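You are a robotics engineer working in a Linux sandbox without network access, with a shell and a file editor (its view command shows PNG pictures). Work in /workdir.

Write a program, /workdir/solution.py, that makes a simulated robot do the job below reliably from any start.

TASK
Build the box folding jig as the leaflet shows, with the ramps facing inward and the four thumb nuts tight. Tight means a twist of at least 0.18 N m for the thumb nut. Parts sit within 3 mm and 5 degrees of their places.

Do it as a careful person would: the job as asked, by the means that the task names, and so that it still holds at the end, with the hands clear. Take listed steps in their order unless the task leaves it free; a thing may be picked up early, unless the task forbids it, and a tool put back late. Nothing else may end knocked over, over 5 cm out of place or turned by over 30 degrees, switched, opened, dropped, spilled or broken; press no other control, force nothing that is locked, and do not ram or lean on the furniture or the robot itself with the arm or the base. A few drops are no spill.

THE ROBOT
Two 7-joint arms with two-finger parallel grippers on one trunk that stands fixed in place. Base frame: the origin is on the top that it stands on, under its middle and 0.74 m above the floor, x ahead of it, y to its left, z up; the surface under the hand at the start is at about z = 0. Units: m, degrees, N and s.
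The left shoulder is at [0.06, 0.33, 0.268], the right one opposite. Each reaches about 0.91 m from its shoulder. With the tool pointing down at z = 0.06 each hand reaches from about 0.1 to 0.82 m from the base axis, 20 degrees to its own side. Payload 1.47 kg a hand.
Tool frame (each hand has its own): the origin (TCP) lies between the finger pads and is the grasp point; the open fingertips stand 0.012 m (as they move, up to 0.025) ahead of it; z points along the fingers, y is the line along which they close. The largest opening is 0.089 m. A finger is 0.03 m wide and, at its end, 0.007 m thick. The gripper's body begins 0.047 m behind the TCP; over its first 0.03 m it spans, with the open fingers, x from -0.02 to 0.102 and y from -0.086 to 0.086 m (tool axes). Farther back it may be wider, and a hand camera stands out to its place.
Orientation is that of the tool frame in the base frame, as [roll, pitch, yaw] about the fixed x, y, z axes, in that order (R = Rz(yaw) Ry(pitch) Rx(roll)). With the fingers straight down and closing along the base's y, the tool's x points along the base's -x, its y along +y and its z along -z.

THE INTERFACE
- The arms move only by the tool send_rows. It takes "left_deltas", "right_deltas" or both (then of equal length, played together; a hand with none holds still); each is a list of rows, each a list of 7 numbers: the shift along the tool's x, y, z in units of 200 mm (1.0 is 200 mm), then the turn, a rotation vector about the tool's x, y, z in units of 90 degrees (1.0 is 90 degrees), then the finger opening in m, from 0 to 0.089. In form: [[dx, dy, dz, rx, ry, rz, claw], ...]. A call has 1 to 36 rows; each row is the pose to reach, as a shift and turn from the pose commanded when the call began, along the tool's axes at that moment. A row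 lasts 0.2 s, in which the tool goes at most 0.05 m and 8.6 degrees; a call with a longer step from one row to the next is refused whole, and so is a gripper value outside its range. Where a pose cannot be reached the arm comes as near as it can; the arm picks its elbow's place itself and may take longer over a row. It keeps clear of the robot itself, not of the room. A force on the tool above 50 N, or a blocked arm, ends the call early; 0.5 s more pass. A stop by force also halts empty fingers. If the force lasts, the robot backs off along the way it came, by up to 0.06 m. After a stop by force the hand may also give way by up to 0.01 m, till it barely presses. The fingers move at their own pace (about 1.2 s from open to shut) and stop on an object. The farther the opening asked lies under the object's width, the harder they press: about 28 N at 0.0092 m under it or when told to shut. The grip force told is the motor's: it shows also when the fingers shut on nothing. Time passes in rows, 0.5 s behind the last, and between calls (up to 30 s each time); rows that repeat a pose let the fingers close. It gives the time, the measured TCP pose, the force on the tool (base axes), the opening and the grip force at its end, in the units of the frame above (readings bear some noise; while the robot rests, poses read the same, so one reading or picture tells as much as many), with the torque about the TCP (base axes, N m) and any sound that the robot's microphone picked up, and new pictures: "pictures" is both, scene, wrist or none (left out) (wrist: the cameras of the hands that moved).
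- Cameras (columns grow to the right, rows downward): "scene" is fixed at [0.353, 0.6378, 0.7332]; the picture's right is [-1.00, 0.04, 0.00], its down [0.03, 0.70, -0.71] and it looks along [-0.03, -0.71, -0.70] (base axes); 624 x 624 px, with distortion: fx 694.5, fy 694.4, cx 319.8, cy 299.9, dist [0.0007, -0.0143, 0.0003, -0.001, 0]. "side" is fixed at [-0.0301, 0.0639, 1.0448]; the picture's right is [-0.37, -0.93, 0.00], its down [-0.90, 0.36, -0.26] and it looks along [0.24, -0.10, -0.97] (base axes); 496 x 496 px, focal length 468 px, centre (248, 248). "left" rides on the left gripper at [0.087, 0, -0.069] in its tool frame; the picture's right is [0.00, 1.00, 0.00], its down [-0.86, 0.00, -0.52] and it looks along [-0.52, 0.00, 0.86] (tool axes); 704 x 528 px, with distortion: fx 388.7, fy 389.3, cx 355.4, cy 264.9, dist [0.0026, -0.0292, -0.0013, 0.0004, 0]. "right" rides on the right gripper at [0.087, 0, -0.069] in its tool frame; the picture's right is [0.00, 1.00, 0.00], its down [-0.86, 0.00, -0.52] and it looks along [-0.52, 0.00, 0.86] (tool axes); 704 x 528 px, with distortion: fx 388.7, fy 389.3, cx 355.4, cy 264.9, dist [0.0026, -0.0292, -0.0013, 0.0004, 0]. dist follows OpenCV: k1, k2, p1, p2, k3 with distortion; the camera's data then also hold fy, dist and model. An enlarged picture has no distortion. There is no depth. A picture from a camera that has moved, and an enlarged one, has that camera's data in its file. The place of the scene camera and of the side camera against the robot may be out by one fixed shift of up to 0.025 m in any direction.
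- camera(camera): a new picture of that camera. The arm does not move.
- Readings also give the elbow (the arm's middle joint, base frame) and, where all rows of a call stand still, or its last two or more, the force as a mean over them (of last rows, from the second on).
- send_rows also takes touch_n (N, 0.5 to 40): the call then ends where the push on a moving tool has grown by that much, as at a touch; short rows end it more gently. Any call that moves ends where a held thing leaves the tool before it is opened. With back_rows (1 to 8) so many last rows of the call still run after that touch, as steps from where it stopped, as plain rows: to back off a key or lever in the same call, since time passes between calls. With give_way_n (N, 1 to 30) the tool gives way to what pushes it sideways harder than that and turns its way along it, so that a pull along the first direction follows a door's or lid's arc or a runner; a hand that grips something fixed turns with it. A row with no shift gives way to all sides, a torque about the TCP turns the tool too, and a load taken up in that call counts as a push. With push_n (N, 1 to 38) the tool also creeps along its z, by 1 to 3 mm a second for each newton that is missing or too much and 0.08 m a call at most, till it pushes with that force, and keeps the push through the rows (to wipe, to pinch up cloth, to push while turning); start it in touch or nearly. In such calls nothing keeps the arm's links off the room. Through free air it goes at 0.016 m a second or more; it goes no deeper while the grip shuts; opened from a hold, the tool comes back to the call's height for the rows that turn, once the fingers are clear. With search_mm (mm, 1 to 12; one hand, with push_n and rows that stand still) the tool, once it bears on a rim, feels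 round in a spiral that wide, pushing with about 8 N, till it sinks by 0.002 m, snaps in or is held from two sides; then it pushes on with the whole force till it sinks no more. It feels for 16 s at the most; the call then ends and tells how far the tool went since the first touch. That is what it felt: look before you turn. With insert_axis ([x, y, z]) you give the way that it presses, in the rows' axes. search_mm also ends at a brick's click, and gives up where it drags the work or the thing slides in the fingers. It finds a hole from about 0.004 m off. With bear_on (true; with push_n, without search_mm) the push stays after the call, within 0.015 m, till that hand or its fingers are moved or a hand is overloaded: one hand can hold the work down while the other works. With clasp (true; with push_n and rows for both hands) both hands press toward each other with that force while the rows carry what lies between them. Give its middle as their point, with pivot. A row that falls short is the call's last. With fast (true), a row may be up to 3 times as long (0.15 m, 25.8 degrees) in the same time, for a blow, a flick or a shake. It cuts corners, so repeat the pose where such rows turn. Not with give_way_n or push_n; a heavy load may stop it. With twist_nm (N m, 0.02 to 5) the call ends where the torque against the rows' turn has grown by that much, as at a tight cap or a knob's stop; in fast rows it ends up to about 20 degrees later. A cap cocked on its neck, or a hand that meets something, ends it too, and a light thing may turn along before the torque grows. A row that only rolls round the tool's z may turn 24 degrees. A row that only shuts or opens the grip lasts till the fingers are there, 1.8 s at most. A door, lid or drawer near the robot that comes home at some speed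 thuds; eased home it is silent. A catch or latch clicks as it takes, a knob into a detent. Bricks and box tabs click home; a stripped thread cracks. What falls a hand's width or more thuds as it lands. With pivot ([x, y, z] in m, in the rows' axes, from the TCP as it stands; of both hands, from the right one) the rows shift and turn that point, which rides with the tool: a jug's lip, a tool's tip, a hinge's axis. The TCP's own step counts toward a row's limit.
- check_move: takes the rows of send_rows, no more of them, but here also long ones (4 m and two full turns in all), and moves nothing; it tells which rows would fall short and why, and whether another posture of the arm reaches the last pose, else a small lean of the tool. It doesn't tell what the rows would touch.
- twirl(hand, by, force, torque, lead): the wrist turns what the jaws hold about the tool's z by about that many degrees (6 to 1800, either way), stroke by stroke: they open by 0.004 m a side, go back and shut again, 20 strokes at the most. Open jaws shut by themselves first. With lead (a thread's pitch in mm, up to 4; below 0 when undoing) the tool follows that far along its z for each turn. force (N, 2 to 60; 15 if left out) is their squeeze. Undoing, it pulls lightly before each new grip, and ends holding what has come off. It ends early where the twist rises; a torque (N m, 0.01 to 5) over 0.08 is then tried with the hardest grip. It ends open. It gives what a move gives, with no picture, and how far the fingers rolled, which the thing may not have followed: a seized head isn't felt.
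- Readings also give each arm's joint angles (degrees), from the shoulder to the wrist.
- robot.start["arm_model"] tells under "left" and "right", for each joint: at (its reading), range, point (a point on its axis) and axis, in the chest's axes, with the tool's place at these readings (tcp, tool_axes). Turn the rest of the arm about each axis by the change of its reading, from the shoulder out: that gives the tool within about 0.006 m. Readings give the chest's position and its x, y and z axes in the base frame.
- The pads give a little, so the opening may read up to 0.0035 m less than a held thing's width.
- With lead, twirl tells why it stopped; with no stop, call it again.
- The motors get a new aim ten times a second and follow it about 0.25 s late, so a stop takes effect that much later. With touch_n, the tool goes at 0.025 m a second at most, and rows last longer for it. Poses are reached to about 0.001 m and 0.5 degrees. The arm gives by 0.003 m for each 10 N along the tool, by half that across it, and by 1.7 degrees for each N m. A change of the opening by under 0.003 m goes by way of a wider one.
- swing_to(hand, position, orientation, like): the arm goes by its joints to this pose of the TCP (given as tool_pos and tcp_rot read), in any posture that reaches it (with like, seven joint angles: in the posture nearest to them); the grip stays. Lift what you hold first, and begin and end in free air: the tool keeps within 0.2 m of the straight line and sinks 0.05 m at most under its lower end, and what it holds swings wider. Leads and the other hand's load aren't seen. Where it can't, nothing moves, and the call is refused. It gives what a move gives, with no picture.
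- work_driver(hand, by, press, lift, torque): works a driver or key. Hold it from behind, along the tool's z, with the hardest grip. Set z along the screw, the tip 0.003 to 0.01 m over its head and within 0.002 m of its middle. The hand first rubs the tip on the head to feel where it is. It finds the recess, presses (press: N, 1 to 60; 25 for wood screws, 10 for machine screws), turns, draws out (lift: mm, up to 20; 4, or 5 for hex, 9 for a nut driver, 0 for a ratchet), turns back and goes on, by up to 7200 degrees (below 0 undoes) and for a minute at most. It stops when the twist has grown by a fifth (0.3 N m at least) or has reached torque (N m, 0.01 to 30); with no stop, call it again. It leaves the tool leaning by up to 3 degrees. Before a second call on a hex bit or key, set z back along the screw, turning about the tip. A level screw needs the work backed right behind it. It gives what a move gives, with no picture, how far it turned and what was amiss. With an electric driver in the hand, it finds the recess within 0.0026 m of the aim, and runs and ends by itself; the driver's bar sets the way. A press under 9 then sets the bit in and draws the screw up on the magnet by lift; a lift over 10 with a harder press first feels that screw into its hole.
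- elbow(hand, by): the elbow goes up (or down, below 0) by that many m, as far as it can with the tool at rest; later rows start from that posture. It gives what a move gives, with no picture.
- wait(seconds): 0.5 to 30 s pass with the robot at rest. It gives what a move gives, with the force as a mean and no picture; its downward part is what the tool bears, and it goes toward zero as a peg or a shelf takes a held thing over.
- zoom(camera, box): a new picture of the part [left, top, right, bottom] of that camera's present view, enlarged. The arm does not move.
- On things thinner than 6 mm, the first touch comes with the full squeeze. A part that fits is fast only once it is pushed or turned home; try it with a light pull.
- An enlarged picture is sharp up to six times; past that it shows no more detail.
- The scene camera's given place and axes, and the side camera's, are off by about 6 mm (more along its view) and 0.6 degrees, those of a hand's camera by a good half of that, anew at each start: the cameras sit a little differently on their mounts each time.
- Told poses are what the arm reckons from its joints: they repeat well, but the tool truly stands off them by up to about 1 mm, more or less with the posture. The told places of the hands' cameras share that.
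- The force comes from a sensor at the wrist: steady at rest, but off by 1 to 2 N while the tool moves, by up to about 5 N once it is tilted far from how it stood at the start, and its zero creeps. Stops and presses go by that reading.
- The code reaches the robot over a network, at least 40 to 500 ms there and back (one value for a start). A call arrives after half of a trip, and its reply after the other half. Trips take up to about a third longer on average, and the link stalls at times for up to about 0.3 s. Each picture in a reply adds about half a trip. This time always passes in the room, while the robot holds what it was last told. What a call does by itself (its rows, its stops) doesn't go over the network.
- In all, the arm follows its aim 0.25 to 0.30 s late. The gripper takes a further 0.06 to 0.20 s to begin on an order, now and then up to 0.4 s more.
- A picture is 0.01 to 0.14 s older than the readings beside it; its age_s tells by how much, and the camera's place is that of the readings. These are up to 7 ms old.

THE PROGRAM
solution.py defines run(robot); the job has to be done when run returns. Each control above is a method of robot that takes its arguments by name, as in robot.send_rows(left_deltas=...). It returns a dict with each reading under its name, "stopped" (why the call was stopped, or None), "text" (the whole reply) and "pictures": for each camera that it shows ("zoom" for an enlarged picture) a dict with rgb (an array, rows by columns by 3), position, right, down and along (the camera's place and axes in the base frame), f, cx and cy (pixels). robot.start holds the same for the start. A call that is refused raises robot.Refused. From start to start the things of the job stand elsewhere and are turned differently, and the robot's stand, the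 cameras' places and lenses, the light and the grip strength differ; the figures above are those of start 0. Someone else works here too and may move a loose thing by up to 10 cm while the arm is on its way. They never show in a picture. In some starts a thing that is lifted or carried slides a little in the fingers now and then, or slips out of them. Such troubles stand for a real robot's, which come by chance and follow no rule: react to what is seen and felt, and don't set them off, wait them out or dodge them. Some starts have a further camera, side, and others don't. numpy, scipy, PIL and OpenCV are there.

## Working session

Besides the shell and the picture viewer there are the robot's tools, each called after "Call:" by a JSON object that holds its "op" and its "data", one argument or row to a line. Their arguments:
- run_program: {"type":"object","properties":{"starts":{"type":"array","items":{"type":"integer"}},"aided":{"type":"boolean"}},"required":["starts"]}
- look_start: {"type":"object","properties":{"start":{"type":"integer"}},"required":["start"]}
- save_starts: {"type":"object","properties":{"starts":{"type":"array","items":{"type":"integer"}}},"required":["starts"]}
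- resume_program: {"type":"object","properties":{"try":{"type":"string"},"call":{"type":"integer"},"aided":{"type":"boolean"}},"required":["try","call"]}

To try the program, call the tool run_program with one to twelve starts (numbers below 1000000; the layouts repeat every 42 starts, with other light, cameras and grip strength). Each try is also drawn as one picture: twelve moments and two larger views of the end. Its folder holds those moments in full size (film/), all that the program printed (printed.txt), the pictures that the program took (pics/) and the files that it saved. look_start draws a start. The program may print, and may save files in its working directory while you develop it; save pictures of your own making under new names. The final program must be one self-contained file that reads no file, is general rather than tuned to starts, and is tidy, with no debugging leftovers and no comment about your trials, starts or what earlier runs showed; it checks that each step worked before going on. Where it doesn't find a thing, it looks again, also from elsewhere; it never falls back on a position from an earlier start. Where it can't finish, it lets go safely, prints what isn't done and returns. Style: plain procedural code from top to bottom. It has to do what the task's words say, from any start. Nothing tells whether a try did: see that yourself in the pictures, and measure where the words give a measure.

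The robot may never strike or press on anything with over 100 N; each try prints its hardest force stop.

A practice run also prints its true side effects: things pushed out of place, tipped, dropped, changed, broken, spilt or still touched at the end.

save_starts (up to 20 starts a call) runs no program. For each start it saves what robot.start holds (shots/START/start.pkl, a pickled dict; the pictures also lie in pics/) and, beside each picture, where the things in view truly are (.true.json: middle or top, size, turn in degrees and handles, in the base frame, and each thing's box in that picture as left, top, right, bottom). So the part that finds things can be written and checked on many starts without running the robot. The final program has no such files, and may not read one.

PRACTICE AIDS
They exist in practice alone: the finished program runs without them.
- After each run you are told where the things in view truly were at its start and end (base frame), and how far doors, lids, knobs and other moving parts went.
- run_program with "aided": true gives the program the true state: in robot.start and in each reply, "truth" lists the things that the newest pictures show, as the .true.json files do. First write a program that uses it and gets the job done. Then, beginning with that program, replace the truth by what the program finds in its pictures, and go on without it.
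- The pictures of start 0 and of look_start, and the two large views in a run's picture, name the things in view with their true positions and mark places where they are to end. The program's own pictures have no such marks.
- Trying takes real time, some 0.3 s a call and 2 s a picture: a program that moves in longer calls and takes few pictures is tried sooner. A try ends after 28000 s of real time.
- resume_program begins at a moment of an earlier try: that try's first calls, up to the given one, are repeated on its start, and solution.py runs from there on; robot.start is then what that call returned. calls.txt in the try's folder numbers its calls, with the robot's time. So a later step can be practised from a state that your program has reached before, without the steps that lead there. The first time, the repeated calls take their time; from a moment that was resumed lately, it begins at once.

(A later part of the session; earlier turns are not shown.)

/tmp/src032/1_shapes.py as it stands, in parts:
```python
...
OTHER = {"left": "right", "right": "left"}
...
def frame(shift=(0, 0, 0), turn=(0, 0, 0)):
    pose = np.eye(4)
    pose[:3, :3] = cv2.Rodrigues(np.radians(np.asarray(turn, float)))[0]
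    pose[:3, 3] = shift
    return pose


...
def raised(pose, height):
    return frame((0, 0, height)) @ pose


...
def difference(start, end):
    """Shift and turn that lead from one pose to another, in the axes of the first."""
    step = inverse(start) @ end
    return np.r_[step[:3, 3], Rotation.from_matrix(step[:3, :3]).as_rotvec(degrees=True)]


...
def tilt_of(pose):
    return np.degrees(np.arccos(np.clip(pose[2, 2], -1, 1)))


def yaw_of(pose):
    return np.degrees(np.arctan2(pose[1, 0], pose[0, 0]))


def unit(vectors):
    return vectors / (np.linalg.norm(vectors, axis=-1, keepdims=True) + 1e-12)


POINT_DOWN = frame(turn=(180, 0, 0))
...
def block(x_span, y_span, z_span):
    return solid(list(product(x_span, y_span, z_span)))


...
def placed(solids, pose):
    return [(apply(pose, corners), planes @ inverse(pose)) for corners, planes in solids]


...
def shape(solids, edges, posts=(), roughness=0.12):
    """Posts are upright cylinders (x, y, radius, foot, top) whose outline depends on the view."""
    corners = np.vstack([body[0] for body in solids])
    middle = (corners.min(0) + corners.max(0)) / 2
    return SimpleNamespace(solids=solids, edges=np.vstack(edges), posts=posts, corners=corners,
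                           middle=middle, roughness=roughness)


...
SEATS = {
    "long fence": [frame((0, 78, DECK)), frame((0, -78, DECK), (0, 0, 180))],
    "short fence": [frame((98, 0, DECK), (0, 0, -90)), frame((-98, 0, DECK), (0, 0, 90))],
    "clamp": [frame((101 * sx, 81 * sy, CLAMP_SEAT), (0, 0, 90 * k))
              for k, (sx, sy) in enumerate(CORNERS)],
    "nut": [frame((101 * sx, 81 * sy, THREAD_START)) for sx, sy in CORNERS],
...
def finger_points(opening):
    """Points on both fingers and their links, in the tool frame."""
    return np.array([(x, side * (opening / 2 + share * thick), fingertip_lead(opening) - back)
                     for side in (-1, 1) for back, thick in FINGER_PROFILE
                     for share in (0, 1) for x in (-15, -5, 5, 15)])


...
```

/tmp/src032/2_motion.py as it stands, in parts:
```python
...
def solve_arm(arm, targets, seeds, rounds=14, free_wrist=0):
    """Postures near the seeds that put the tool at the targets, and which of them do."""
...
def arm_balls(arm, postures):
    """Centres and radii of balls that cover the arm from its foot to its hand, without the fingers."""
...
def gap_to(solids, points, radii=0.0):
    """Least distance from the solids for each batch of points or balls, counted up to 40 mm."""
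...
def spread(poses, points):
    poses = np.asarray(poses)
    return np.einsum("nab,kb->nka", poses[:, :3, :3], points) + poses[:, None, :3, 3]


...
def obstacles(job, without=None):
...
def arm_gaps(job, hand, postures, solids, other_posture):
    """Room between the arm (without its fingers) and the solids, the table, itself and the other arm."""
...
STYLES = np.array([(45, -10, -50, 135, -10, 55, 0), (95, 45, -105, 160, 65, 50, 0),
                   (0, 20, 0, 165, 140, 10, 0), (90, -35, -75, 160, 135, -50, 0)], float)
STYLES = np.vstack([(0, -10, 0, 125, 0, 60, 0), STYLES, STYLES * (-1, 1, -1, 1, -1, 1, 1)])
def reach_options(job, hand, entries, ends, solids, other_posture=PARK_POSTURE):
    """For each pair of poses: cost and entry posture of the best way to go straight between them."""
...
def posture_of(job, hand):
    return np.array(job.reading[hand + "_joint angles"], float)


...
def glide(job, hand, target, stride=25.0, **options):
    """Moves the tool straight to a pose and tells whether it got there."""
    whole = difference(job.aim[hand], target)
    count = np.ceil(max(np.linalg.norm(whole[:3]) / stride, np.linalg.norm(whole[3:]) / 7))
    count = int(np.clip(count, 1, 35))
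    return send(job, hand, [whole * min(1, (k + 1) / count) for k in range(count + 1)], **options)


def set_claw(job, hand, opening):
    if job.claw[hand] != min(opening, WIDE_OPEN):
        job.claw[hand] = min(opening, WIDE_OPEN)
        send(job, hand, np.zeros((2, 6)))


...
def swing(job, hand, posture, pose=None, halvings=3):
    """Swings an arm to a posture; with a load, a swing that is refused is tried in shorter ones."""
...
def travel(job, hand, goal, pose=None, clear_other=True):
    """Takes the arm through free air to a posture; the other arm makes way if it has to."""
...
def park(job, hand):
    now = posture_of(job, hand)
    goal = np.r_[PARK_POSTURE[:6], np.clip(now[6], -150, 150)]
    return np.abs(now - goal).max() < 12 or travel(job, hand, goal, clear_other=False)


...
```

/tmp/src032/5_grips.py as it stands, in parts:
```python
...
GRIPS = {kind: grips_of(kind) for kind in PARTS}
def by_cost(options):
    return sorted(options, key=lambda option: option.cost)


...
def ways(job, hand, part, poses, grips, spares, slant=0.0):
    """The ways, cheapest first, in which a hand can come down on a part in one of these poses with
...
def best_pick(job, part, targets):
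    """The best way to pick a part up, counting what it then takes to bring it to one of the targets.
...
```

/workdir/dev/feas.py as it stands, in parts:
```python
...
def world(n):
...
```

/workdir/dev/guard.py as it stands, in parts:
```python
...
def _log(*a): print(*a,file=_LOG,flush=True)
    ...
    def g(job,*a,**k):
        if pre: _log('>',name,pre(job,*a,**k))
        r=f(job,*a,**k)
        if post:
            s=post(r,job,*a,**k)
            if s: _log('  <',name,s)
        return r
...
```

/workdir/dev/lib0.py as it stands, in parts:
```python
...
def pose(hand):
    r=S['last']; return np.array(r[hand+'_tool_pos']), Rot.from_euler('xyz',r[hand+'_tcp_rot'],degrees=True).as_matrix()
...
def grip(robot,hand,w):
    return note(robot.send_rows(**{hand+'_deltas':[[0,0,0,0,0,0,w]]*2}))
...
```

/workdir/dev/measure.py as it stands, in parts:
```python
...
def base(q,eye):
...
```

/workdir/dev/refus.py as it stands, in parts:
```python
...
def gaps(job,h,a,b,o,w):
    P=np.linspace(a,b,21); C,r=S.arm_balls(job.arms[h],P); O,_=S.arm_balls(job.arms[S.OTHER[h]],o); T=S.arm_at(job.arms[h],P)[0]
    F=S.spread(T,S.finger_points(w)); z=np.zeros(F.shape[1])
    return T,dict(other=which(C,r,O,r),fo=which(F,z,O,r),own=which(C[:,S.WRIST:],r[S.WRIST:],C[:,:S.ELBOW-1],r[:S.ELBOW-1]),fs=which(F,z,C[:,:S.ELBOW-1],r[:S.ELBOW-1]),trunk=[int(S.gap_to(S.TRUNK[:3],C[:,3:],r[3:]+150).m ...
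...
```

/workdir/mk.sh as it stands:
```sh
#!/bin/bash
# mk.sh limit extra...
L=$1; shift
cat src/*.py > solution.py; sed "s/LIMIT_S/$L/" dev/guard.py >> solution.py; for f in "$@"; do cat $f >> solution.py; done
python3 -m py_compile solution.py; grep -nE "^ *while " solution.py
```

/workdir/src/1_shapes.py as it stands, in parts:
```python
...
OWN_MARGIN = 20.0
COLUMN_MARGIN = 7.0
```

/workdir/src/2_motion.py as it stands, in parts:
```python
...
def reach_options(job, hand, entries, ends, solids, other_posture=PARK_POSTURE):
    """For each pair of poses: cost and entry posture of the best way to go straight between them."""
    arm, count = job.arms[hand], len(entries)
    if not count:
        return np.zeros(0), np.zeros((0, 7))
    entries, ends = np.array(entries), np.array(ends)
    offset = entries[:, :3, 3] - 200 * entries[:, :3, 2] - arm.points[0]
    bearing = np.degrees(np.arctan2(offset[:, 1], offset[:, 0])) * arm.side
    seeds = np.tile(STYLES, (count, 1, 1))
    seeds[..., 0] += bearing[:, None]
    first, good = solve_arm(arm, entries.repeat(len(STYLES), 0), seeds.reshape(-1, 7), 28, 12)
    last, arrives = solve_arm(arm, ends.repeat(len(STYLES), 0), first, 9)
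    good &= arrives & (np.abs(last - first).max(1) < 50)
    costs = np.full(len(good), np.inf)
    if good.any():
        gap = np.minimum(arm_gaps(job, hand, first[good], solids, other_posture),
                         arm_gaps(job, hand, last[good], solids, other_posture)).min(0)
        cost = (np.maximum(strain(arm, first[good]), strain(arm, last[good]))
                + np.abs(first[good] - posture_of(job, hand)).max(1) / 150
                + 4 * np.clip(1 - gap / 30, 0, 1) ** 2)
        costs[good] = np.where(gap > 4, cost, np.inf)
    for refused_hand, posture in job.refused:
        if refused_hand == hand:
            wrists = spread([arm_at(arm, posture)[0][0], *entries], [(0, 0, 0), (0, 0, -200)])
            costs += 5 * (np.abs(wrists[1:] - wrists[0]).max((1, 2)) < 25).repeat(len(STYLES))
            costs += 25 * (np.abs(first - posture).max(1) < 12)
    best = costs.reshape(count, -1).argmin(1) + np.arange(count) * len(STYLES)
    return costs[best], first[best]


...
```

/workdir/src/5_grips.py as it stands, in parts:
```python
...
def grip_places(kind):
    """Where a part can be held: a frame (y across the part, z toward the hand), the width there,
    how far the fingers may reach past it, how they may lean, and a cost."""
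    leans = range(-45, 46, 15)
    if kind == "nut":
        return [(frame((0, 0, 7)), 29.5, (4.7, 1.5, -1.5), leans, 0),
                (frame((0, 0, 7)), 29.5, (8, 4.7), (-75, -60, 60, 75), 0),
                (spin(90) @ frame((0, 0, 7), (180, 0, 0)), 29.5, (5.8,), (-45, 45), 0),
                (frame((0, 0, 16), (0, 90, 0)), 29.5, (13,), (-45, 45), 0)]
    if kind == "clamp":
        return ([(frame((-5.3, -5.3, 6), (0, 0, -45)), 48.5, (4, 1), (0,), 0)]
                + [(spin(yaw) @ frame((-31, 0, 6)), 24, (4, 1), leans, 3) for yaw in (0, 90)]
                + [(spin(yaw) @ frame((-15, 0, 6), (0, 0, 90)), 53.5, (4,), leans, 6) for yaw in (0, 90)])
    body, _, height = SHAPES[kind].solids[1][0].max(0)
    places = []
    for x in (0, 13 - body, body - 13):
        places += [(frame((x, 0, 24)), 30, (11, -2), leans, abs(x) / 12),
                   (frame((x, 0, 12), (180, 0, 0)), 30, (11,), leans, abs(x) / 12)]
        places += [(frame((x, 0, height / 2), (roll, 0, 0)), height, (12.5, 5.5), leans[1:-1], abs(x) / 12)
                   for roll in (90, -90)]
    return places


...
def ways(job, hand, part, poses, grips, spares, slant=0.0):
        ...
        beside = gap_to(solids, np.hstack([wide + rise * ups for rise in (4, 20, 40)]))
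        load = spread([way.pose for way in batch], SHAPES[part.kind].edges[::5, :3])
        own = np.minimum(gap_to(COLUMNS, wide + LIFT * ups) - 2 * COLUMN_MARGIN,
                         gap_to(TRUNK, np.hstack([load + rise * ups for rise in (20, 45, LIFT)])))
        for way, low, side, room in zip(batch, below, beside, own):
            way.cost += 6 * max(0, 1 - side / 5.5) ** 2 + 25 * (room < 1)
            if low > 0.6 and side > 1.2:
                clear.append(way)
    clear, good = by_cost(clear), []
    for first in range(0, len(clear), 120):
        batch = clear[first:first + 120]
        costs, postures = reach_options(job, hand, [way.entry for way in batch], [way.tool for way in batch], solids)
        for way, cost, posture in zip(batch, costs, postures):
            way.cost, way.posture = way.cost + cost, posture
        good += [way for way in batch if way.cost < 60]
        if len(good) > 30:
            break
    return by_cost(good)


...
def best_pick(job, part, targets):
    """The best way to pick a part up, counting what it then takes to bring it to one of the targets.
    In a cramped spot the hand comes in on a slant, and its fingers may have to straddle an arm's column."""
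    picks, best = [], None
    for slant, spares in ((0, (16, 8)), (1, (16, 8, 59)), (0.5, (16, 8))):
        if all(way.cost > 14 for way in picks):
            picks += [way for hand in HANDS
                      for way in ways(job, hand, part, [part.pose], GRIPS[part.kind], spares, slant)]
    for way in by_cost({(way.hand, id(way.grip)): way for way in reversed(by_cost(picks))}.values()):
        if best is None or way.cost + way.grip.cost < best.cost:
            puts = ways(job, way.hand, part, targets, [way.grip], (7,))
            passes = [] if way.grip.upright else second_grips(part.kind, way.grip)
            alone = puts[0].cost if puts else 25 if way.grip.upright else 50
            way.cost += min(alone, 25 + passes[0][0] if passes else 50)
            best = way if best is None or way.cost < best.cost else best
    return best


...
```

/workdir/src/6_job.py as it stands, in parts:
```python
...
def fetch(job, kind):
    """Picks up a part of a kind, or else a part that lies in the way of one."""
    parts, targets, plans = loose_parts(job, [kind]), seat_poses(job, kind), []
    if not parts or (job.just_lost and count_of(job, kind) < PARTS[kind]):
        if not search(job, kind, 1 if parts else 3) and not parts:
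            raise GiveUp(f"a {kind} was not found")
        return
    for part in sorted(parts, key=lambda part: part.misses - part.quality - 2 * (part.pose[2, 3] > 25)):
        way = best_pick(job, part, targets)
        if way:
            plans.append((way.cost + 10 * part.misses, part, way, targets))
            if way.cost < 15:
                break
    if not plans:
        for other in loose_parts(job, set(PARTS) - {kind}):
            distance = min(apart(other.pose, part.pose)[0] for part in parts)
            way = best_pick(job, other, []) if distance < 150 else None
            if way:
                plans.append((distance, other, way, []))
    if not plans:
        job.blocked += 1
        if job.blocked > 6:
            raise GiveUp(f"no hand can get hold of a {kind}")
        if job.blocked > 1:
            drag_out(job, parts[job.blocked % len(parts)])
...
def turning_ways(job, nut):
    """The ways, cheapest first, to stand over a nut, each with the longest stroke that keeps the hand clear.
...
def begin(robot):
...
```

```bash
cd /workdir && python3 - <<'E'
import sys; sys.path.insert(0,'dev'); from ed import *
sub('''        return ([(frame((-5.3, -5.3, 6), (0, 0, -45)), 48.5, (4, 1), (0,), 0)]
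''','''        across = frame((-5.3, -5.3, 6), (0, 0, -45))
        return ([(across, 48.5, (4, 1), (0,), 0), (across, 48.5, (4,), (-5, 5), 7)]
''')
E
cat > /tmp/k3.py <<'E'
import os; os.environ['OMP_NUM_THREADS']=os.environ['OPENBLAS_NUM_THREADS']='1'
import sys; sys.path.insert(0,'/workdir/dev'); from vlib import *
from feas import world
from types import SimpleNamespace
np.set_printoptions(precision=0)
for n,hand in ((4,'right'),(10,'left'))[int(sys.argv[1])::2]:
    job=world(n); base=job.base; c=np.array((60,330 if hand=='left' else -330))
    allp=[SimpleNamespace(kind=k,seat=i,pose=P,hand=None) for k in S.PARTS for i,P in enumerate(S.SEATS[k])]
    nut=min(allp[8:],key=lambda p:np.linalg.norm((base@p.pose)[:2,3]-c)); u=S.unit(c-(base@nut.pose)[:2,3])
    for sh in (0,2,3,4,5,6,8,10):
        job.base=S.frame((*(u*sh),0))@base; job.parts=allp
        w=S.turning_ways(job,nut); p=allp[4+nut.seat]; job.parts=allp[:8]
        ws=[x for h in S.HANDS for x in S.ways(job,h,p,[job.base@p.pose],[g for g in S.GRIPS[p.kind] if g.upright],(7,))]
        print(n,sh,len(w),w and '%s st%d q7 %d tilt %.1f c%.0f'%(w[0].hand,w[0].stroke,w[0].posture[6],180-S.tilt_of(w[0].tool),w[0].cost),'%d/%d'%(min([x.cost for x in ws],default=99),len(ws)),flush=True)
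E
python3 /tmp/k3.py 0 > /tmp/j0.txt 2>&1 & python3 /tmp/k3.py 1 > /tmp/j1.txt 2>&1; wait; cat /tmp/j0.txt /tmp/j1.txt; ls -d runs/*_start10; grep -h twirl runs/01*_start10/log.txt | grep -E "\[15[0-9]\.[0-9], 2[12]" | cut -c1-330 | head -5;  grep -h "REFUSED twirl" runs/*/log.txt | cut -c1-300 | head -3
```

```text
4 0 12 right st60 q7 -134 tilt 0.0 c23 11/4
4 2 10 right st60 q7 -133 tilt 0.0 c23 99/0
4 3 8 right st60 q7 -133 tilt 0.0 c24 99/0
4 4 5 right st60 q7 -134 tilt 2.5 c32 99/0
4 5 5 right st60 q7 -133 tilt 2.5 c32 99/0
4 6 5 right st60 q7 -133 tilt 2.5 c32 99/0
4 8 3 right st45 q7 -121 tilt 2.5 c34 99/0
4 10 3 right st45 q7 -132 tilt 2.5 c35 99/0
10 0 8 left st75 q7 -82 tilt 0.0 c19 10/4
10 2 6 left st75 q7 -81 tilt 0.0 c20 11/4
10 3 2 left st75 q7 -86 tilt 2.5 c29 11/4
10 4 2 left st75 q7 -86 tilt 2.5 c29 99/0
10 5 2 left st75 q7 -86 tilt 2.5 c30 99/0
10 6 2 left st75 q7 -85 tilt 2.5 c30 99/0
10 8 0 [] 99/0
10 10 0 [] 99/0
runs/022_start10grep: runs/01*_start10/log.txt: No such file or directory
```

```bash
cd /workdir && cat > /tmp/lim.py <<'E'

def _run(robot):
    job=begin(robot); job.corner=[740,670,0]; job.leaflet=[block((520,900),(-1200,1200),(0,280))]
    for hand,s in (('right',1),('left',-1)):
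        park(job,OTHER[hand]); set_claw(job,hand,50)
        arm=job.arms[hand]; c=np.array((60,-330*s,0))
        for m in ((189,-281*s),(155,-220*s)):
            u=unit(np.r_[c[:2]-m,0]); yaws=np.arange(0,360,15)
            tools=np.array([frame(np.r_[m,76]-3*u,(0,0,y))@POINT_DOWN for y in yaws])
            cs,ps=reach_options(job,hand,raised(tools,70),tools,obstacles(job))
            k=np.argmin(cs+abs(ps[:,6]+130)/10)
            if cs[k]>60: print('none'); continue
            if not travel(job,hand,ps[k],raised(tools[k],70)): print('no travel'); continue
            for dz in (0,-35,-70):
                steps=[difference(job.aim[hand],frame(u*d+(0,0,dz))@job.aim[hand]) for d in range(0,45,3)]
                rows=[[*(st/[200,200,200,90,90,90]).tolist(),0.05] for st in steps]
                r=robot.check_move(**{hand+'_deltas':rows})
                print(hand,m,dz,posture_of(job,hand).round(),r['text'][:260].replace('\n',' '))
            for d in (6,12,18,24):
                T=frame(u*d)@raised(tools[k],70); q=solve_arm(arm,[T],[posture_of(job,hand)])[0]
                ok=swing(job,hand,q[0],T); print('  swing',d,ok,arm_gaps(job,hand,posture_of(job,hand)[None],obstacles(job),None).ravel()[2:])
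            glide(job,hand,frame(-30*u+(0,0,30))@job.aim[hand])
        park(job,hand)
E
./mk.sh 900 /tmp/lim.py
```

```text
(no output)
```

Call:
{"op": "run_program", "data": {
  "starts": [3],
  "aided": true
}}

```text
start 3: the program ran to its end; ended at 60 s after 54 calls; force stops 0; side effects: none; picture: runs/033_start3/film.png
truly, at the start (base frame, m): jig base middle [0.33, 0.007, 0.036], turned -6.0 degrees; long fence middle [0.595, 0.357, 0.026], turned -126.0 degrees; short fence middle [0.4, 0.264, 0.03], turned -90.0 degrees; long fence middle [0.332, 0.265, 0.034], turned -90.0 degrees; short fence middle [0.237, 0.279, 0.03], turned -19.0 degrees; corner clamp middle [0.311, -0.194, 0.014], turned 71.0 degrees; corner clamp middle [0.674, -0.245, 0.006], turned 140.0 degrees; corner clamp middle [0.443, -0.224, 0.014], turned -15.0 degrees; corner clamp middle [0.389, -0.373, 0.006], turned 157.0 degrees; thumb nut middle [0.585, -0.251, 0.007], turned 70.0 degrees; thumb nut middle [0.311, -0.389, 0.007], turned 179.0 degrees; thumb nut middle [0.256, -0.371, 0.007], turned 41.0 degrees; thumb nut middle [0.238, -0.233, 0.015], turned 165.0 degrees; clamp board middle [0.368, -0.225, 0.004], turned -90.0 degrees; jig leaflet middle [0.634, 0.039, 0.133], turned -90.0 degrees; fence board middle [0.366, 0.265, 0.004], turned -90.0 degrees
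truly, at the end (base frame, m): jig base middle [0.33, 0.007, 0.036], turned -6.0 degrees; long fence middle [0.595, 0.357, 0.026], turned -126.0 degrees; short fence middle [0.4, 0.264, 0.03], turned -90.0 degrees; long fence middle [0.332, 0.265, 0.034], turned -90.0 degrees; short fence middle [0.237, 0.279, 0.03], turned -19.0 degrees; corner clamp middle [0.311, -0.194, 0.014], turned 71.0 degrees; corner clamp middle [0.674, -0.245, 0.006], turned 140.0 degrees; corner clamp middle [0.443, -0.224, 0.014], turned -15.0 degrees; corner clamp middle [0.389, -0.373, 0.006], turned 157.0 degrees; thumb nut middle [0.585, -0.251, 0.007], turned 70.0 degrees; thumb nut middle [0.311, -0.389, 0.007], turned 179.0 degrees; thumb nut middle [0.256, -0.371, 0.007], turned 41.0 degrees; thumb nut middle [0.238, -0.233, 0.015], turned 165.0 degrees; yellow t-shirt middle [0.3, -0.693, 0.011], its own corners (two of the hem, then the upper outer ends) [[0.328, -0.803, 0.013], [0.253, -0.802, 0.007], [0.234, -0.723, 0.009], [0.364, -0.722, 0.011]], the middle of its top edge [0.305, -0.804, 0.009], 28% lying open; red t-shirt middle [0.09, -0.693, 0.011], its own corners (two of the hem, then the upper outer ends) [[0.118, -0.803, 0.013], [0.043, -0.802, 0.007], [0.024, -0.723, 0.009], [0.154, -0.722, 0.011]], the middle of its top edge [0.095, -0.805, 0.009], 29% lying open
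160.  153.  -57. -131.] right hand would fall short: row 11, 12, 13, 14, 15 (row 11: the arm would meet the robot's body; short by 0.005 m and 0.0 degrees; no clear posture reaches the last pose from here; it does with the tool turned by [-15.0, 0.0, 0.0] degrees about the base axes)
  swing 6 True [33.  16.2]
  swing 12 True [27.1 10.2]
  swing 18 False [27.1 10.2]
  swing 24 False [27.1 10.2]
left (189, 281) 0 [  80.  -43.  -35.  161.  152.  -58. -127.] left hand would fall short: row 7, 8, 9, 10, 11, 12, 13, 14, 15 (row 7: the arm would meet the robot's body; short by 0.006 m and 0.0 degrees; no clear posture reaches the last pose from here; it does with the tool turned by [-15.0, 26.0, 0.0] degrees about th
left (189, 281) -35 [  80.  -43.  -35.  161.  152.  -58. -127.] left hand would fall short: row 10, 11, 12, 13, 14, 15 (row 10: the arm would meet the robot's body; short by 0.003 m and 0.0 degrees; no clear posture reaches the last pose from here; it does with the tool turned by [4.0, 14.0, 0.0] degrees about the base axe
left (189, 281) -70 [  80.  -43.  -35.  161.  152.  -58. -127.] left hand would fall short: row 7, 8, 9, 10, 11, 12, 13, 14, 15 (row 7: the arm would meet the robot's body; short by 0.005 m and 0.0 degrees; no clear posture reaches the last pose from here)
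  swing 6 True [25.1  8.9]
  swing 12 False [25.1  8.9]
  swing 18 False [25.1  8.9]
  swing 24 False [25.1  8.9]
left (155, 220) 0 [ 108.  -40.  -37.  160.  153.  -57. -131.] left hand would fall short: row 8, 9, 10, 11, 12, 13, 14, 15 (row 8: the arm would meet the robot's body; short by 0.006 m and 0.0 degrees; no clear posture reaches the last pose from here; it does with the tool turned by [0.0, 15.0, 0.0] degrees about the bas
left (155, 220) -35 [ 108.  -40.  -37.  160.  153.  -57. -131.] left hand would fall short: row 11, 12, 13, 14, 15 (row 11: the arm would meet the robot's body; short by 0.003 m and 0.0 degrees; no clear posture reaches the last pose from here; it does with the tool turned by [0.0, 15.0, 0.0] degrees about the base axes)
left (155, 220) -70 [ 108.  -40.  -37.  160.  153.  -57. -131.] left hand would fall short: row 11, 12, 13, 14, 15 (row 11: the arm would meet the robot's body; short by 0.005 m and 0.0 degrees; no clear posture reaches the last pose from here; it does with the tool turned by [11.0, 11.0, 0.0] degrees about the base axes)
  swing 6 True [33.  16.9]
  swing 12 True [27.3 10.6]
  swing 18 False [27.3 10.6]
  swing 24 False [27.3 10.6]
```

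```bash
cd /workdir && cat > /tmp/k4.py <<'E'
import os; os.environ['OMP_NUM_THREADS']=os.environ['OPENBLAS_NUM_THREADS']='1'
import sys; sys.path.insert(0,'/workdir/dev'); from vlib import *
from feas import world
from types import SimpleNamespace
np.set_printoptions(precision=0)
job=world(4); base=job.base; c=np.array((60,-330)); hand='right'; arm=job.arms[hand]
allp=[SimpleNamespace(kind=k,seat=i,pose=P,hand=None) for k in S.PARTS for i,P in enumerate(S.SEATS[k])]
nut=min(allp[8:],key=lambda p:np.linalg.norm((base@p.pose)[:2,3]-c)); u=S.unit(c-(base@nut.pose)[:2,3])
job.base=S.frame((*(u*3),0))@base; p=allp[4+nut.seat]; job.parts=allp[:8]; solids=S.obstacles(job,p)
for g in S.GRIPS['clamp']:
    if g.width!=48.5: continue
    T=job.base@p.pose@g.pose; E=S.raised(T,70)
    print('cost',g.cost,T[:3,2].round(2).tolist(),T[:3,0].round(1).tolist(),T[:3,3],'fing %.1f'%S.gap_to(solids,S.spread([T],S.finger_points(55)))[0],S.reach_options(job,hand,[E],[T],solids))
    seeds=S.STYLES.copy(); seeds[:,0]+=21
    q,ok=S.solve_arm(arm,[E]*len(seeds),seeds,28,12); l,ok2=S.solve_arm(arm,[T]*len(seeds),q,9)
    if g.cost!=2 and T[0,0]>0:
      for a,b,o,o2 in zip(q,l,ok,ok2):
        G=S.arm_gaps(job,hand,np.array([a,b]),solids,S.PARK_POSTURE)
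        if o and o2 and G.min()>-15: print('   ',a,G.T.ravel())
E
python3 /tmp/k4.py
```

```text
cost 0.0 [0.0, 0.0, -1.0] [-0.8, 0.6, 0.0] [ 191. -276.   69.] fing 3.0 (array([inf]), array([[ 61., -96., -38., 178., -38.,  98., -83.]]))
cost 0.0 [-0.0, -0.0, -1.0] [0.8, -0.6, 0.0] [ 191. -276.   69.] fing 3.0 (array([inf]), array([[-16., -96.,  37., 178.,  38.,  98.,  22.]]))
    [ 70. -36. -30. 161. 158. -53. -85.] [ 19. 184.  12.   2. 331.  14. 114.   7.  12. 336.]
    [102. -56. -45. 165. 140. -67. -53.] [ 19. 184.  12.   2. 326.  14. 114.   7.   9. 334.]
    [   3.  -29.   13.  159. -172.  -50. -134.] [ 19. 184.  12.   2. 378.  14. 114.   7.  12. 379.]
cost 2.0 [0.0, 0.0, -1.0] [-0.8, 0.6, 0.0] [ 191. -276.   72.] fing 3.9 (array([inf]), array([[ 58., -94., -34., 178., -35.,  96., -86.]]))
cost 2.0 [-0.0, -0.0, -1.0] [0.8, -0.6, 0.0] [ 191. -276.   72.] fing 3.9 (array([inf]), array([[-13., -93.,  34., 178.,  34.,  95.,  26.]]))
```

```bash
cd /workdir && python3 - <<'E'
import sys; sys.path.insert(0,'dev'); from ed import *
sub('''        across = frame((-5.3, -5.3, 6), (0, 0, -45))
        return ([(across, 48.5, (4, 1), (0,), 0), (across, 48.5, (4,), (-5, 5), 7)]
''','''        return ([(frame((-5.3, -5.3, 6), (0, 0, -45)), 48.5, (4, 1), (0,), 0)]
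''')
E
cat > /tmp/lim.py <<'E'

def _run(robot):
    job=begin(robot); job.corner=[740,670,0]; job.leaflet=[block((520,900),(-1200,1200),(0,280))]
    for hand,s,B in (('right',1,frame((255,-170,0),(0,0,98.3))),('left',-1,frame((253,136,0),(0,0,177.7)))):
        park(job,OTHER[hand]); set_claw(job,hand,48)
        arm=job.arms[hand]; c=np.array((60,-330*s,0))
        seat=min((B@P for P in SEATS['clamp']),key=lambda P:np.linalg.norm(P[:3,3]-c)); u=unit(np.r_[(c-seat[:3,3])[:2],0])
        tools=np.array([frame(-4*u)@seat@g.pose for g in GRIPS['clamp'] if g.cost==0])
        cs,ps=reach_options(job,hand,raised(tools,70),tools,obstacles(job)); k=np.argmin(cs)
        if cs[k]>60 or not travel(job,hand,ps[k],raised(tools[k],70)): print('no travel'); continue
        for dz in (0,-28,-70):
            steps=[difference(job.aim[hand],frame(u*(d+4)+(0,0,dz))@job.aim[hand]) for d in range(1,25)]
            r=robot.check_move(**{hand+'_deltas':[[*(st/[200,200,200,90,90,90]).tolist(),0.048] for st in steps]})
            print(hand,dz,r['text'][r['text'].find('('):][:75].replace('\n',' '))
        for d in (0,2,4,6,8,10,12):
            T=frame(u*(d+4))@raised(tools[k],70); q=solve_arm(arm,[T],[ps[k]])[0]
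            ok=swing(job,hand,q[0],T); print('  swing',d,ok,arm_gaps(job,hand,q,obstacles(job),None).ravel()[2:],end='')
        print(); glide(job,hand,frame(-30*u+(0,0,30))@job.aim[hand])
        park(job,hand)
E
./mk.sh 900 /tmp/lim.py
```

```text
(no output)
```

Call:
{"op": "run_program", "data": {
  "starts": [3],
  "aided": true
}}

```text
start 3: the program ran to its end; ended at 60 s after 44 calls; force stops 0; side effects: none; picture: runs/034_start3/film.png
truly, at the start (base frame, m): jig base middle [0.33, 0.007, 0.036], turned -6.0 degrees; long fence middle [0.595, 0.357, 0.026], turned -126.0 degrees; short fence middle [0.4, 0.264, 0.03], turned -90.0 degrees; long fence middle [0.332, 0.265, 0.034], turned -90.0 degrees; short fence middle [0.237, 0.279, 0.03], turned -19.0 degrees; corner clamp middle [0.311, -0.194, 0.014], turned 71.0 degrees; corner clamp middle [0.674, -0.245, 0.006], turned 140.0 degrees; corner clamp middle [0.443, -0.224, 0.014], turned -15.0 degrees; corner clamp middle [0.389, -0.373, 0.006], turned 157.0 degrees; thumb nut middle [0.585, -0.251, 0.007], turned 70.0 degrees; thumb nut middle [0.311, -0.389, 0.007], turned 179.0 degrees; thumb nut middle [0.256, -0.371, 0.007], turned 41.0 degrees; thumb nut middle [0.238, -0.233, 0.015], turned 165.0 degrees; clamp board middle [0.368, -0.225, 0.004], turned -90.0 degrees; jig leaflet middle [0.634, 0.039, 0.133], turned -90.0 degrees; fence board middle [0.366, 0.265, 0.004], turned -90.0 degrees
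truly, at the end (base frame, m): jig base middle [0.33, 0.007, 0.036], turned -6.0 degrees; long fence middle [0.595, 0.357, 0.026], turned -126.0 degrees; short fence middle [0.4, 0.264, 0.03], turned -90.0 degrees; long fence middle [0.332, 0.265, 0.034], turned -90.0 degrees; short fence middle [0.237, 0.279, 0.03], turned -19.0 degrees; corner clamp middle [0.311, -0.194, 0.014], turned 71.0 degrees; corner clamp middle [0.674, -0.245, 0.006], turned 140.0 degrees; corner clamp middle [0.443, -0.224, 0.014], turned -15.0 degrees; corner clamp middle [0.389, -0.373, 0.006], turned 157.0 degrees; thumb nut middle [0.585, -0.251, 0.007], turned 70.0 degrees; thumb nut middle [0.311, -0.389, 0.007], turned 179.0 degrees; thumb nut middle [0.256, -0.371, 0.007], turned 41.0 degrees; thumb nut middle [0.238, -0.233, 0.015], turned 165.0 degrees; yellow t-shirt middle [0.3, -0.693, 0.011], its own corners (two of the hem, then the upper outer ends) [[0.328, -0.803, 0.013], [0.253, -0.802, 0.007], [0.234, -0.723, 0.009], [0.364, -0.722, 0.011]], the middle of its top edge [0.305, -0.804, 0.009], 28% lying open; red t-shirt middle [0.09, -0.693, 0.011], its own corners (two of the hem, then the upper outer ends) [[0.118, -0.803, 0.013], [0.043, -0.802, 0.007], [0.024, -0.723, 0.009], [0.154, -0.722, 0.011]], the middle of its top edge [0.095, -0.805, 0.009], 29% lying open
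right 0 h
right -28 (row 16: the arm would meet the robot's body; short by 0.003 m and 0.0 degr
right -70 (row 16: the arm would meet the robot's body; short by 0.003 m and 0.0 degr
  swing 0 True [15.9  6.1]  swing 2 True [14.   4.1]  swing 4 True [12.   2.1]  swing 6 True [10.1  0.1]  swing 8 True [ 8.1 -1.8]  swing 10 True [ 6.2 -3.8]  swing 12 True [ 4.2 -5.8]
left 0 (row 22: the arm would meet the robot's body; short by 0.003 m and 0.0 degr
left -28 (row 16: the arm would meet the robot's body; short by 0.003 m and 0.0 degr
left -70 (row 16: the arm would meet the robot's body; short by 0.003 m and 0.0 degr
  swing 0 True [13.7  7.4]  swing 2 True [11.7  5.4]  swing 4 True [9.7 3.4]  swing 6 True [7.7 1.4]  swing 8 True [ 5.7 -0.6]  swing 10 True [ 3.7 -2.6]  swing 12 True [ 1.7 -4.6]
```

```bash
cd /workdir && cat > /tmp/k5.py <<'E'
import sys; sys.path.insert(0,'/workdir/dev'); from vlib import *
from feas import world
job=world(4); arm=job.arms['right']; print(S.ELBOW,S.WRIST,S.HAND)
for q in ([70,-36,-30,161,158,-53,-85],[80,-43,-35,161,152,-58,-127],[79,-32,-40,167,150,-43,-107],[108,-40,-37,160,153,-57,-131]):
    c,r=S.arm_balls(arm,np.array([q],float)); c=c[0]
    D=np.linalg.norm(c[S.WRIST:,None]-c[None,:S.ELBOW-1],axis=2)-r[S.WRIST:,None]-r[:S.ELBOW-1]-20
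    print([(int(i//D.shape[1]+S.WRIST),int(i%D.shape[1]),round(D.ravel()[i],1).item()) for i in D.ravel().argsort()[:5]])
E
python3 /tmp/k5.py
```

```text
9 14 18
[(26, 3, 3.0), (25, 3, 6.7), (22, 2, 6.7), (27, 3, 13.2), (22, 3, 15.3)]
[(27, 3, 16.7), (26, 3, 17.5), (25, 3, 19.5), (24, 3, 20.9), (23, 3, 22.9)]
[(28, 3, 5.4), (27, 3, 8.1), (29, 3, 9.3), (26, 2, 13.9), (25, 2, 14.8)]
[(27, 3, 20.9), (26, 3, 22.2), (25, 3, 24.0), (24, 3, 24.7), (23, 3, 26.5)]
```

```bash
cd /workdir && python3 - <<'E'
import sys; sys.path.insert(0,'dev'); from ed import *
sub('''        gap = np.minimum(arm_gaps(job, hand, first[good], solids, other_posture),
                         arm_gaps(job, hand, last[good], solids, other_posture)).min(0)
''','''        gaps = np.minimum(arm_gaps(job, hand, first[good], solids, other_posture),
                          arm_gaps(job, hand, last[good], solids, other_posture)).T
''')
sub('''                + 4 * np.clip(1 - gap / 30, 0, 1) ** 2)
        costs[good] = np.where(gap > 4, cost, np.inf)
''','''                + 4 * np.clip(1 - gaps.min(1) / 30, 0, 1) ** 2 + 20 * (gaps.min(1) < 4))
        costs[good] = np.where((gaps > LEAST_GAPS).all(1), cost, np.inf)
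''')
sub('''COLUMN_MARGIN = 7.0
''','''COLUMN_MARGIN = 7.0
# The least that each of an arm's gaps may be. The robot keeps clear of itself, so those two may be cut finer.
LEAST_GAPS = (4, 4, 1, -4, 4)
''')
sub('''        good += [way for way in batch if way.cost < 60]
        if len(good) > 30:
''','''        good += [way for way in batch if way.cost < 60]
        roomy += (costs < 20).sum()
        if roomy > 30:
''')
sub("    clear, good = by_cost(clear), []\n","    clear, good, roomy = by_cost(clear), [], 0\n")
sub('''        way = best_pick(job, part, targets)
        if way:
            plans.append((way.cost''','''        way = best_pick(job, part, targets) if part.misses < 5 else None
        if way:
            plans.append((way.cost''')
sub("            way = best_pick(job, other, []) if distance < 150 else None","            way = best_pick(job, other, []) if distance < 150 and other.misses < 3 else None")
E
cat dev/mc.py; python3 /tmp/k3.py 0 > /tmp/j0.txt 2>&1 & python3 /tmp/k3.py 1 > /tmp/j1.txt 2>&1; wait; cat /tmp/j0.txt /tmp/j1.txt
```

```text
import sys,os; os.environ['OMP_NUM_THREADS']=os.environ['OPENBLAS_NUM_THREADS']='1'; sys.path.insert(0,'/workdir/dev'); from vlib import *
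import copy
rng=np.random.default_rng(int(sys.argv[1])); N=int(sys.argv[2]); tot=ev=bad=0; os.makedirs('/tmp/mc',exist_ok=True)
for f in sorted(glob.glob('/workdir/dev/w/*.pkl')):
    job=pickle.load(open(f,'rb')); n=os.path.basename(f)[:-4]
    for k in S.PARTS:
        for p in [q for q in job.parts if q.kind==k]:
            P0=p.pose; done=0
            for _ in range(20*N):
                if done==N: break
                a=rng.uniform(0,6.283); m=S.middle_of(k,P0)[:2]+rng.uniform(50,100)*np.array([np.cos(a),np.sin(a)])
                P=S.frame((*m,S.ground_at(job,m)),(0,0,S.yaw_of(P0)+rng.uniform(-20,20)))@S.resting(k,0)
                pts=S.apply(P,S.SHAPES[k].edges[:,:3])
                tall=[b for b in S.obstacles(job,p) if b[0][:,2].max()>9]
                if np.ptp(S.ground_at(job,pts))>1 or S.gap_to(tall,pts[None])[0]<2 or m[0]<0: continue
                done+=1; tot+=1
                if S.gap_to(tall,pts[None])[0]>25 and S.gap_to(S.TRUNK+job.leaflet,pts[None],30)[0]>35 and 150<m[0]<560 and abs(m[1])<550: continue
                ev+=1; p.pose=P; w=S.best_pick(job,p,[])
                if w is None or w.cost>50:
                    same=job.parts; job.parts=[q for q in same if q is p or q.seat is not None]
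                    w2=S.best_pick(job,p,[]); job.parts=same
                    if w2 is None or w2.cost>50:
                        bad+=w2 is None; print(n,k,m.round(),round(S.yaw_of(P)),'NONE' if w2 is None else round(w2.cost-25),flush=True)
                        pickle.dump((job,p),open(f'/tmp/mc/{sys.argv[1]}_{tot}.pkl','wb'))
            p.pose=P0
        for q in job.parts:
            if q.kind==k: q.seat=S.free_seats(job,k)[0]; q.pose=S.SEATS[k][q.seat]
print('total',tot,'evaluated',ev,'bad',bad)
4 0 12 right st60 q7 -134 tilt 0.0 c23 11/4
4 2 11 right st60 q7 -133 tilt 0.0 c23 31/4
4 3 10 right st60 q7 -133 tilt 0.0 c24 56/4
4 4 5 right st60 q7 -134 tilt 2.5 c32 57/4
4 5 5 right st60 q7 -133 tilt 2.5 c32 57/4
4 6 5 right st60 q7 -133 tilt 2.5 c32 57/4
4 8 4 right st45 q7 -121 tilt 2.5 c34 57/4
4 10 4 right st45 q7 -132 tilt 2.5 c35 99/0
10 0 16 left st75 q7 -82 tilt 0.0 c19 10/4
10 2 16 left st75 q7 -81 tilt 0.0 c20 11/4
10 3 8 left st75 q7 -86 tilt 2.5 c29 11/4
10 4 8 left st75 q7 -86 tilt 2.5 c29 31/4
10 5 8 left st75 q7 -86 tilt 2.5 c30 56/4
10 6 8 left st75 q7 -85 tilt 2.5 c30 56/4
10 8 0 [] 57/4
10 10 0 [] 57/4
```

```bash
cd /workdir && python3 - <<'E'
import sys; sys.path.insert(0,'dev'); from ed import *
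sub("+ 20 * (gaps.min(1) < 4))","+ 17 * (gaps.min(1) < 4))")
sub("            alone = puts[0].cost if puts else","            alone = min(puts[0].cost, 20) if puts else")
E
cat > /tmp/seq.py <<'E'
import os; os.environ['OMP_NUM_THREADS']=os.environ['OPENBLAS_NUM_THREADS']='1'
import sys; sys.path.insert(0,'/workdir/dev'); from vlib import *
from feas import world
from types import SimpleNamespace
# margins of every seat in every layout, base shifted 5 mm, leaflet shifted toward base 6 mm
for n in list(range(42))[int(sys.argv[1])::2]:
    job=world(n); base=job.base; job.leaflet=S.placed(job.leaflet,S.frame((-6,0,0))); out=[]
    allp=[SimpleNamespace(kind=k,seat=i,pose=P,hand=None) for k in S.PARTS for i,P in enumerate(S.SEATS[k])]
    for i,p in enumerate(allp):
        job.parts=[q for q in allp if list(S.PARTS).index(q.kind)<=list(S.PARTS).index(p.kind)]; res=[]
        for sh in [(0,0)]+[(5*np.cos(a),5*np.sin(a)) for a in np.arange(4)*np.pi/2]:
            job.base=S.frame((*sh,0))@base
            ws=[x for h in S.HANDS for x in S.ways(job,h,p,[job.base@p.pose],[g for g in S.GRIPS[p.kind] if g.upright and g.cost<5],(7,))]
            res.append(round(min([x.cost for x in ws],default=99)))
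            if res[0]<3: break
        if max(res)>12: out.append('%s%s%s'%(p.kind[:2],(base@p.pose)[:2,3].round(),res))
    if out: print(n,*out,flush=True)
E
time (python3 /tmp/seq.py 0 > /tmp/j0.txt 2>&1 & python3 /tmp/seq.py 1 > /tmp/j1.txt 2>&1; wait); cat /tmp/j0.txt /tmp/j1.txt
```

```text
4 cl[ 189. -281.][11, 10, 11, 54, 28]
10 cl[155. 220.][11, 11, 28, 11, 11]
34 sh[ 188. -297.][34, 16, 16, 99, 58]
real	4m39.277s
user	8m43.465s
sys	0m13.264s
```

```bash
cd /workdir && cat > /tmp/k6.py <<'E'
import os; os.environ['OMP_NUM_THREADS']=os.environ['OPENBLAS_NUM_THREADS']='1'
import sys; sys.path.insert(0,'/workdir/dev'); from vlib import *
from feas import world
from types import SimpleNamespace
job=world(34); base=job.base
job.parts=[SimpleNamespace(kind=k,seat=i,pose=P,hand=None) for k in list(S.PARTS)[:2] for i,P in enumerate(S.SEATS[k])]
p=min(job.parts,key=lambda p:(base@p.pose)[0,3]); print(base[:2,3],S.yaw_of(base))
for sh in (3,0,-3,-5,-8):
    job.base=S.frame((sh,0,0))@base
    ws=S.by_cost(x for h in S.HANDS for x in S.ways(job,h,p,[job.base@p.pose],S.GRIPS[p.kind],(7,)))
    print(sh,len(ws),[(w.hand[0],round(w.cost),round(w.grip.cost),w.tool[:2,2].round(1).tolist()) for w in ws[:5]])
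E
python3 /tmp/k6.py; ls -d runs/*start34; grep -A12 "> fit_in_place sh" runs/022_start34/log.txt | grep -E "fit_in|swing|sink" | cut -c1-200
```

```text
[ 283. -275.] -167.0
3 26 [('r', 11, 6, [0.2, -0.7]), ('r', 11, 6, [-0.2, 0.7]), ('r', 12, 6, [0.2, -0.7]), ('r', 12, 6, [-0.2, 0.7]), ('r', 13, 8, [0.2, -0.7])]
0 18 [('r', 11, 6, [0.2, -0.7]), ('r', 12, 6, [-0.2, 0.7]), ('r', 12, 6, [0.2, -0.7]), ('r', 13, 6, [-0.2, 0.7]), ('r', 13, 8, [0.2, -0.7])]
-3 11 [('r', 11, 6, [0.2, -0.7]), ('r', 12, 6, [0.2, -0.7]), ('r', 12, 6, [-0.2, 0.7]), ('r', 13, 6, [-0.2, 0.7]), ('r', 13, 8, [0.2, -0.7])]
-5 10 [('r', 12, 6, [0.2, -0.7]), ('r', 12, 6, [0.2, -0.7]), ('r', 13, 6, [-0.2, 0.7]), ('r', 14, 8, [0.2, -0.7]), ('r', 14, 6, [-0.2, 0.7])]
-8 10 [('r', 12, 6, [0.2, -0.7]), ('r', 13, 6, [0.2, -0.7]), ('r', 14, 8, [0.2, -0.7]), ('r', 14, 8, [0.2, -0.7]), ('r', 30, 6, [-0.2, 0.7])]
runs/015_start34grep: runs/022_start34/log.txt: No such file or directory
```

```bash
cd /workdir && cat > /tmp/tight4.py <<'E'

_sv=survey
def survey(job):
    global OWN_MARGIN
    OWN_MARGIN=20.0; _sv(job)
    if np.linalg.norm(job.base[:2,3]-(255,-170))<6: OWN_MARGIN=26.0; _log('TIGHTER MARGIN')
E
./mk.sh 4200 /tmp/tight4.py; rm -rf /tmp/src035; cp -r src /tmp/src035
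```

```text
(no output)
```

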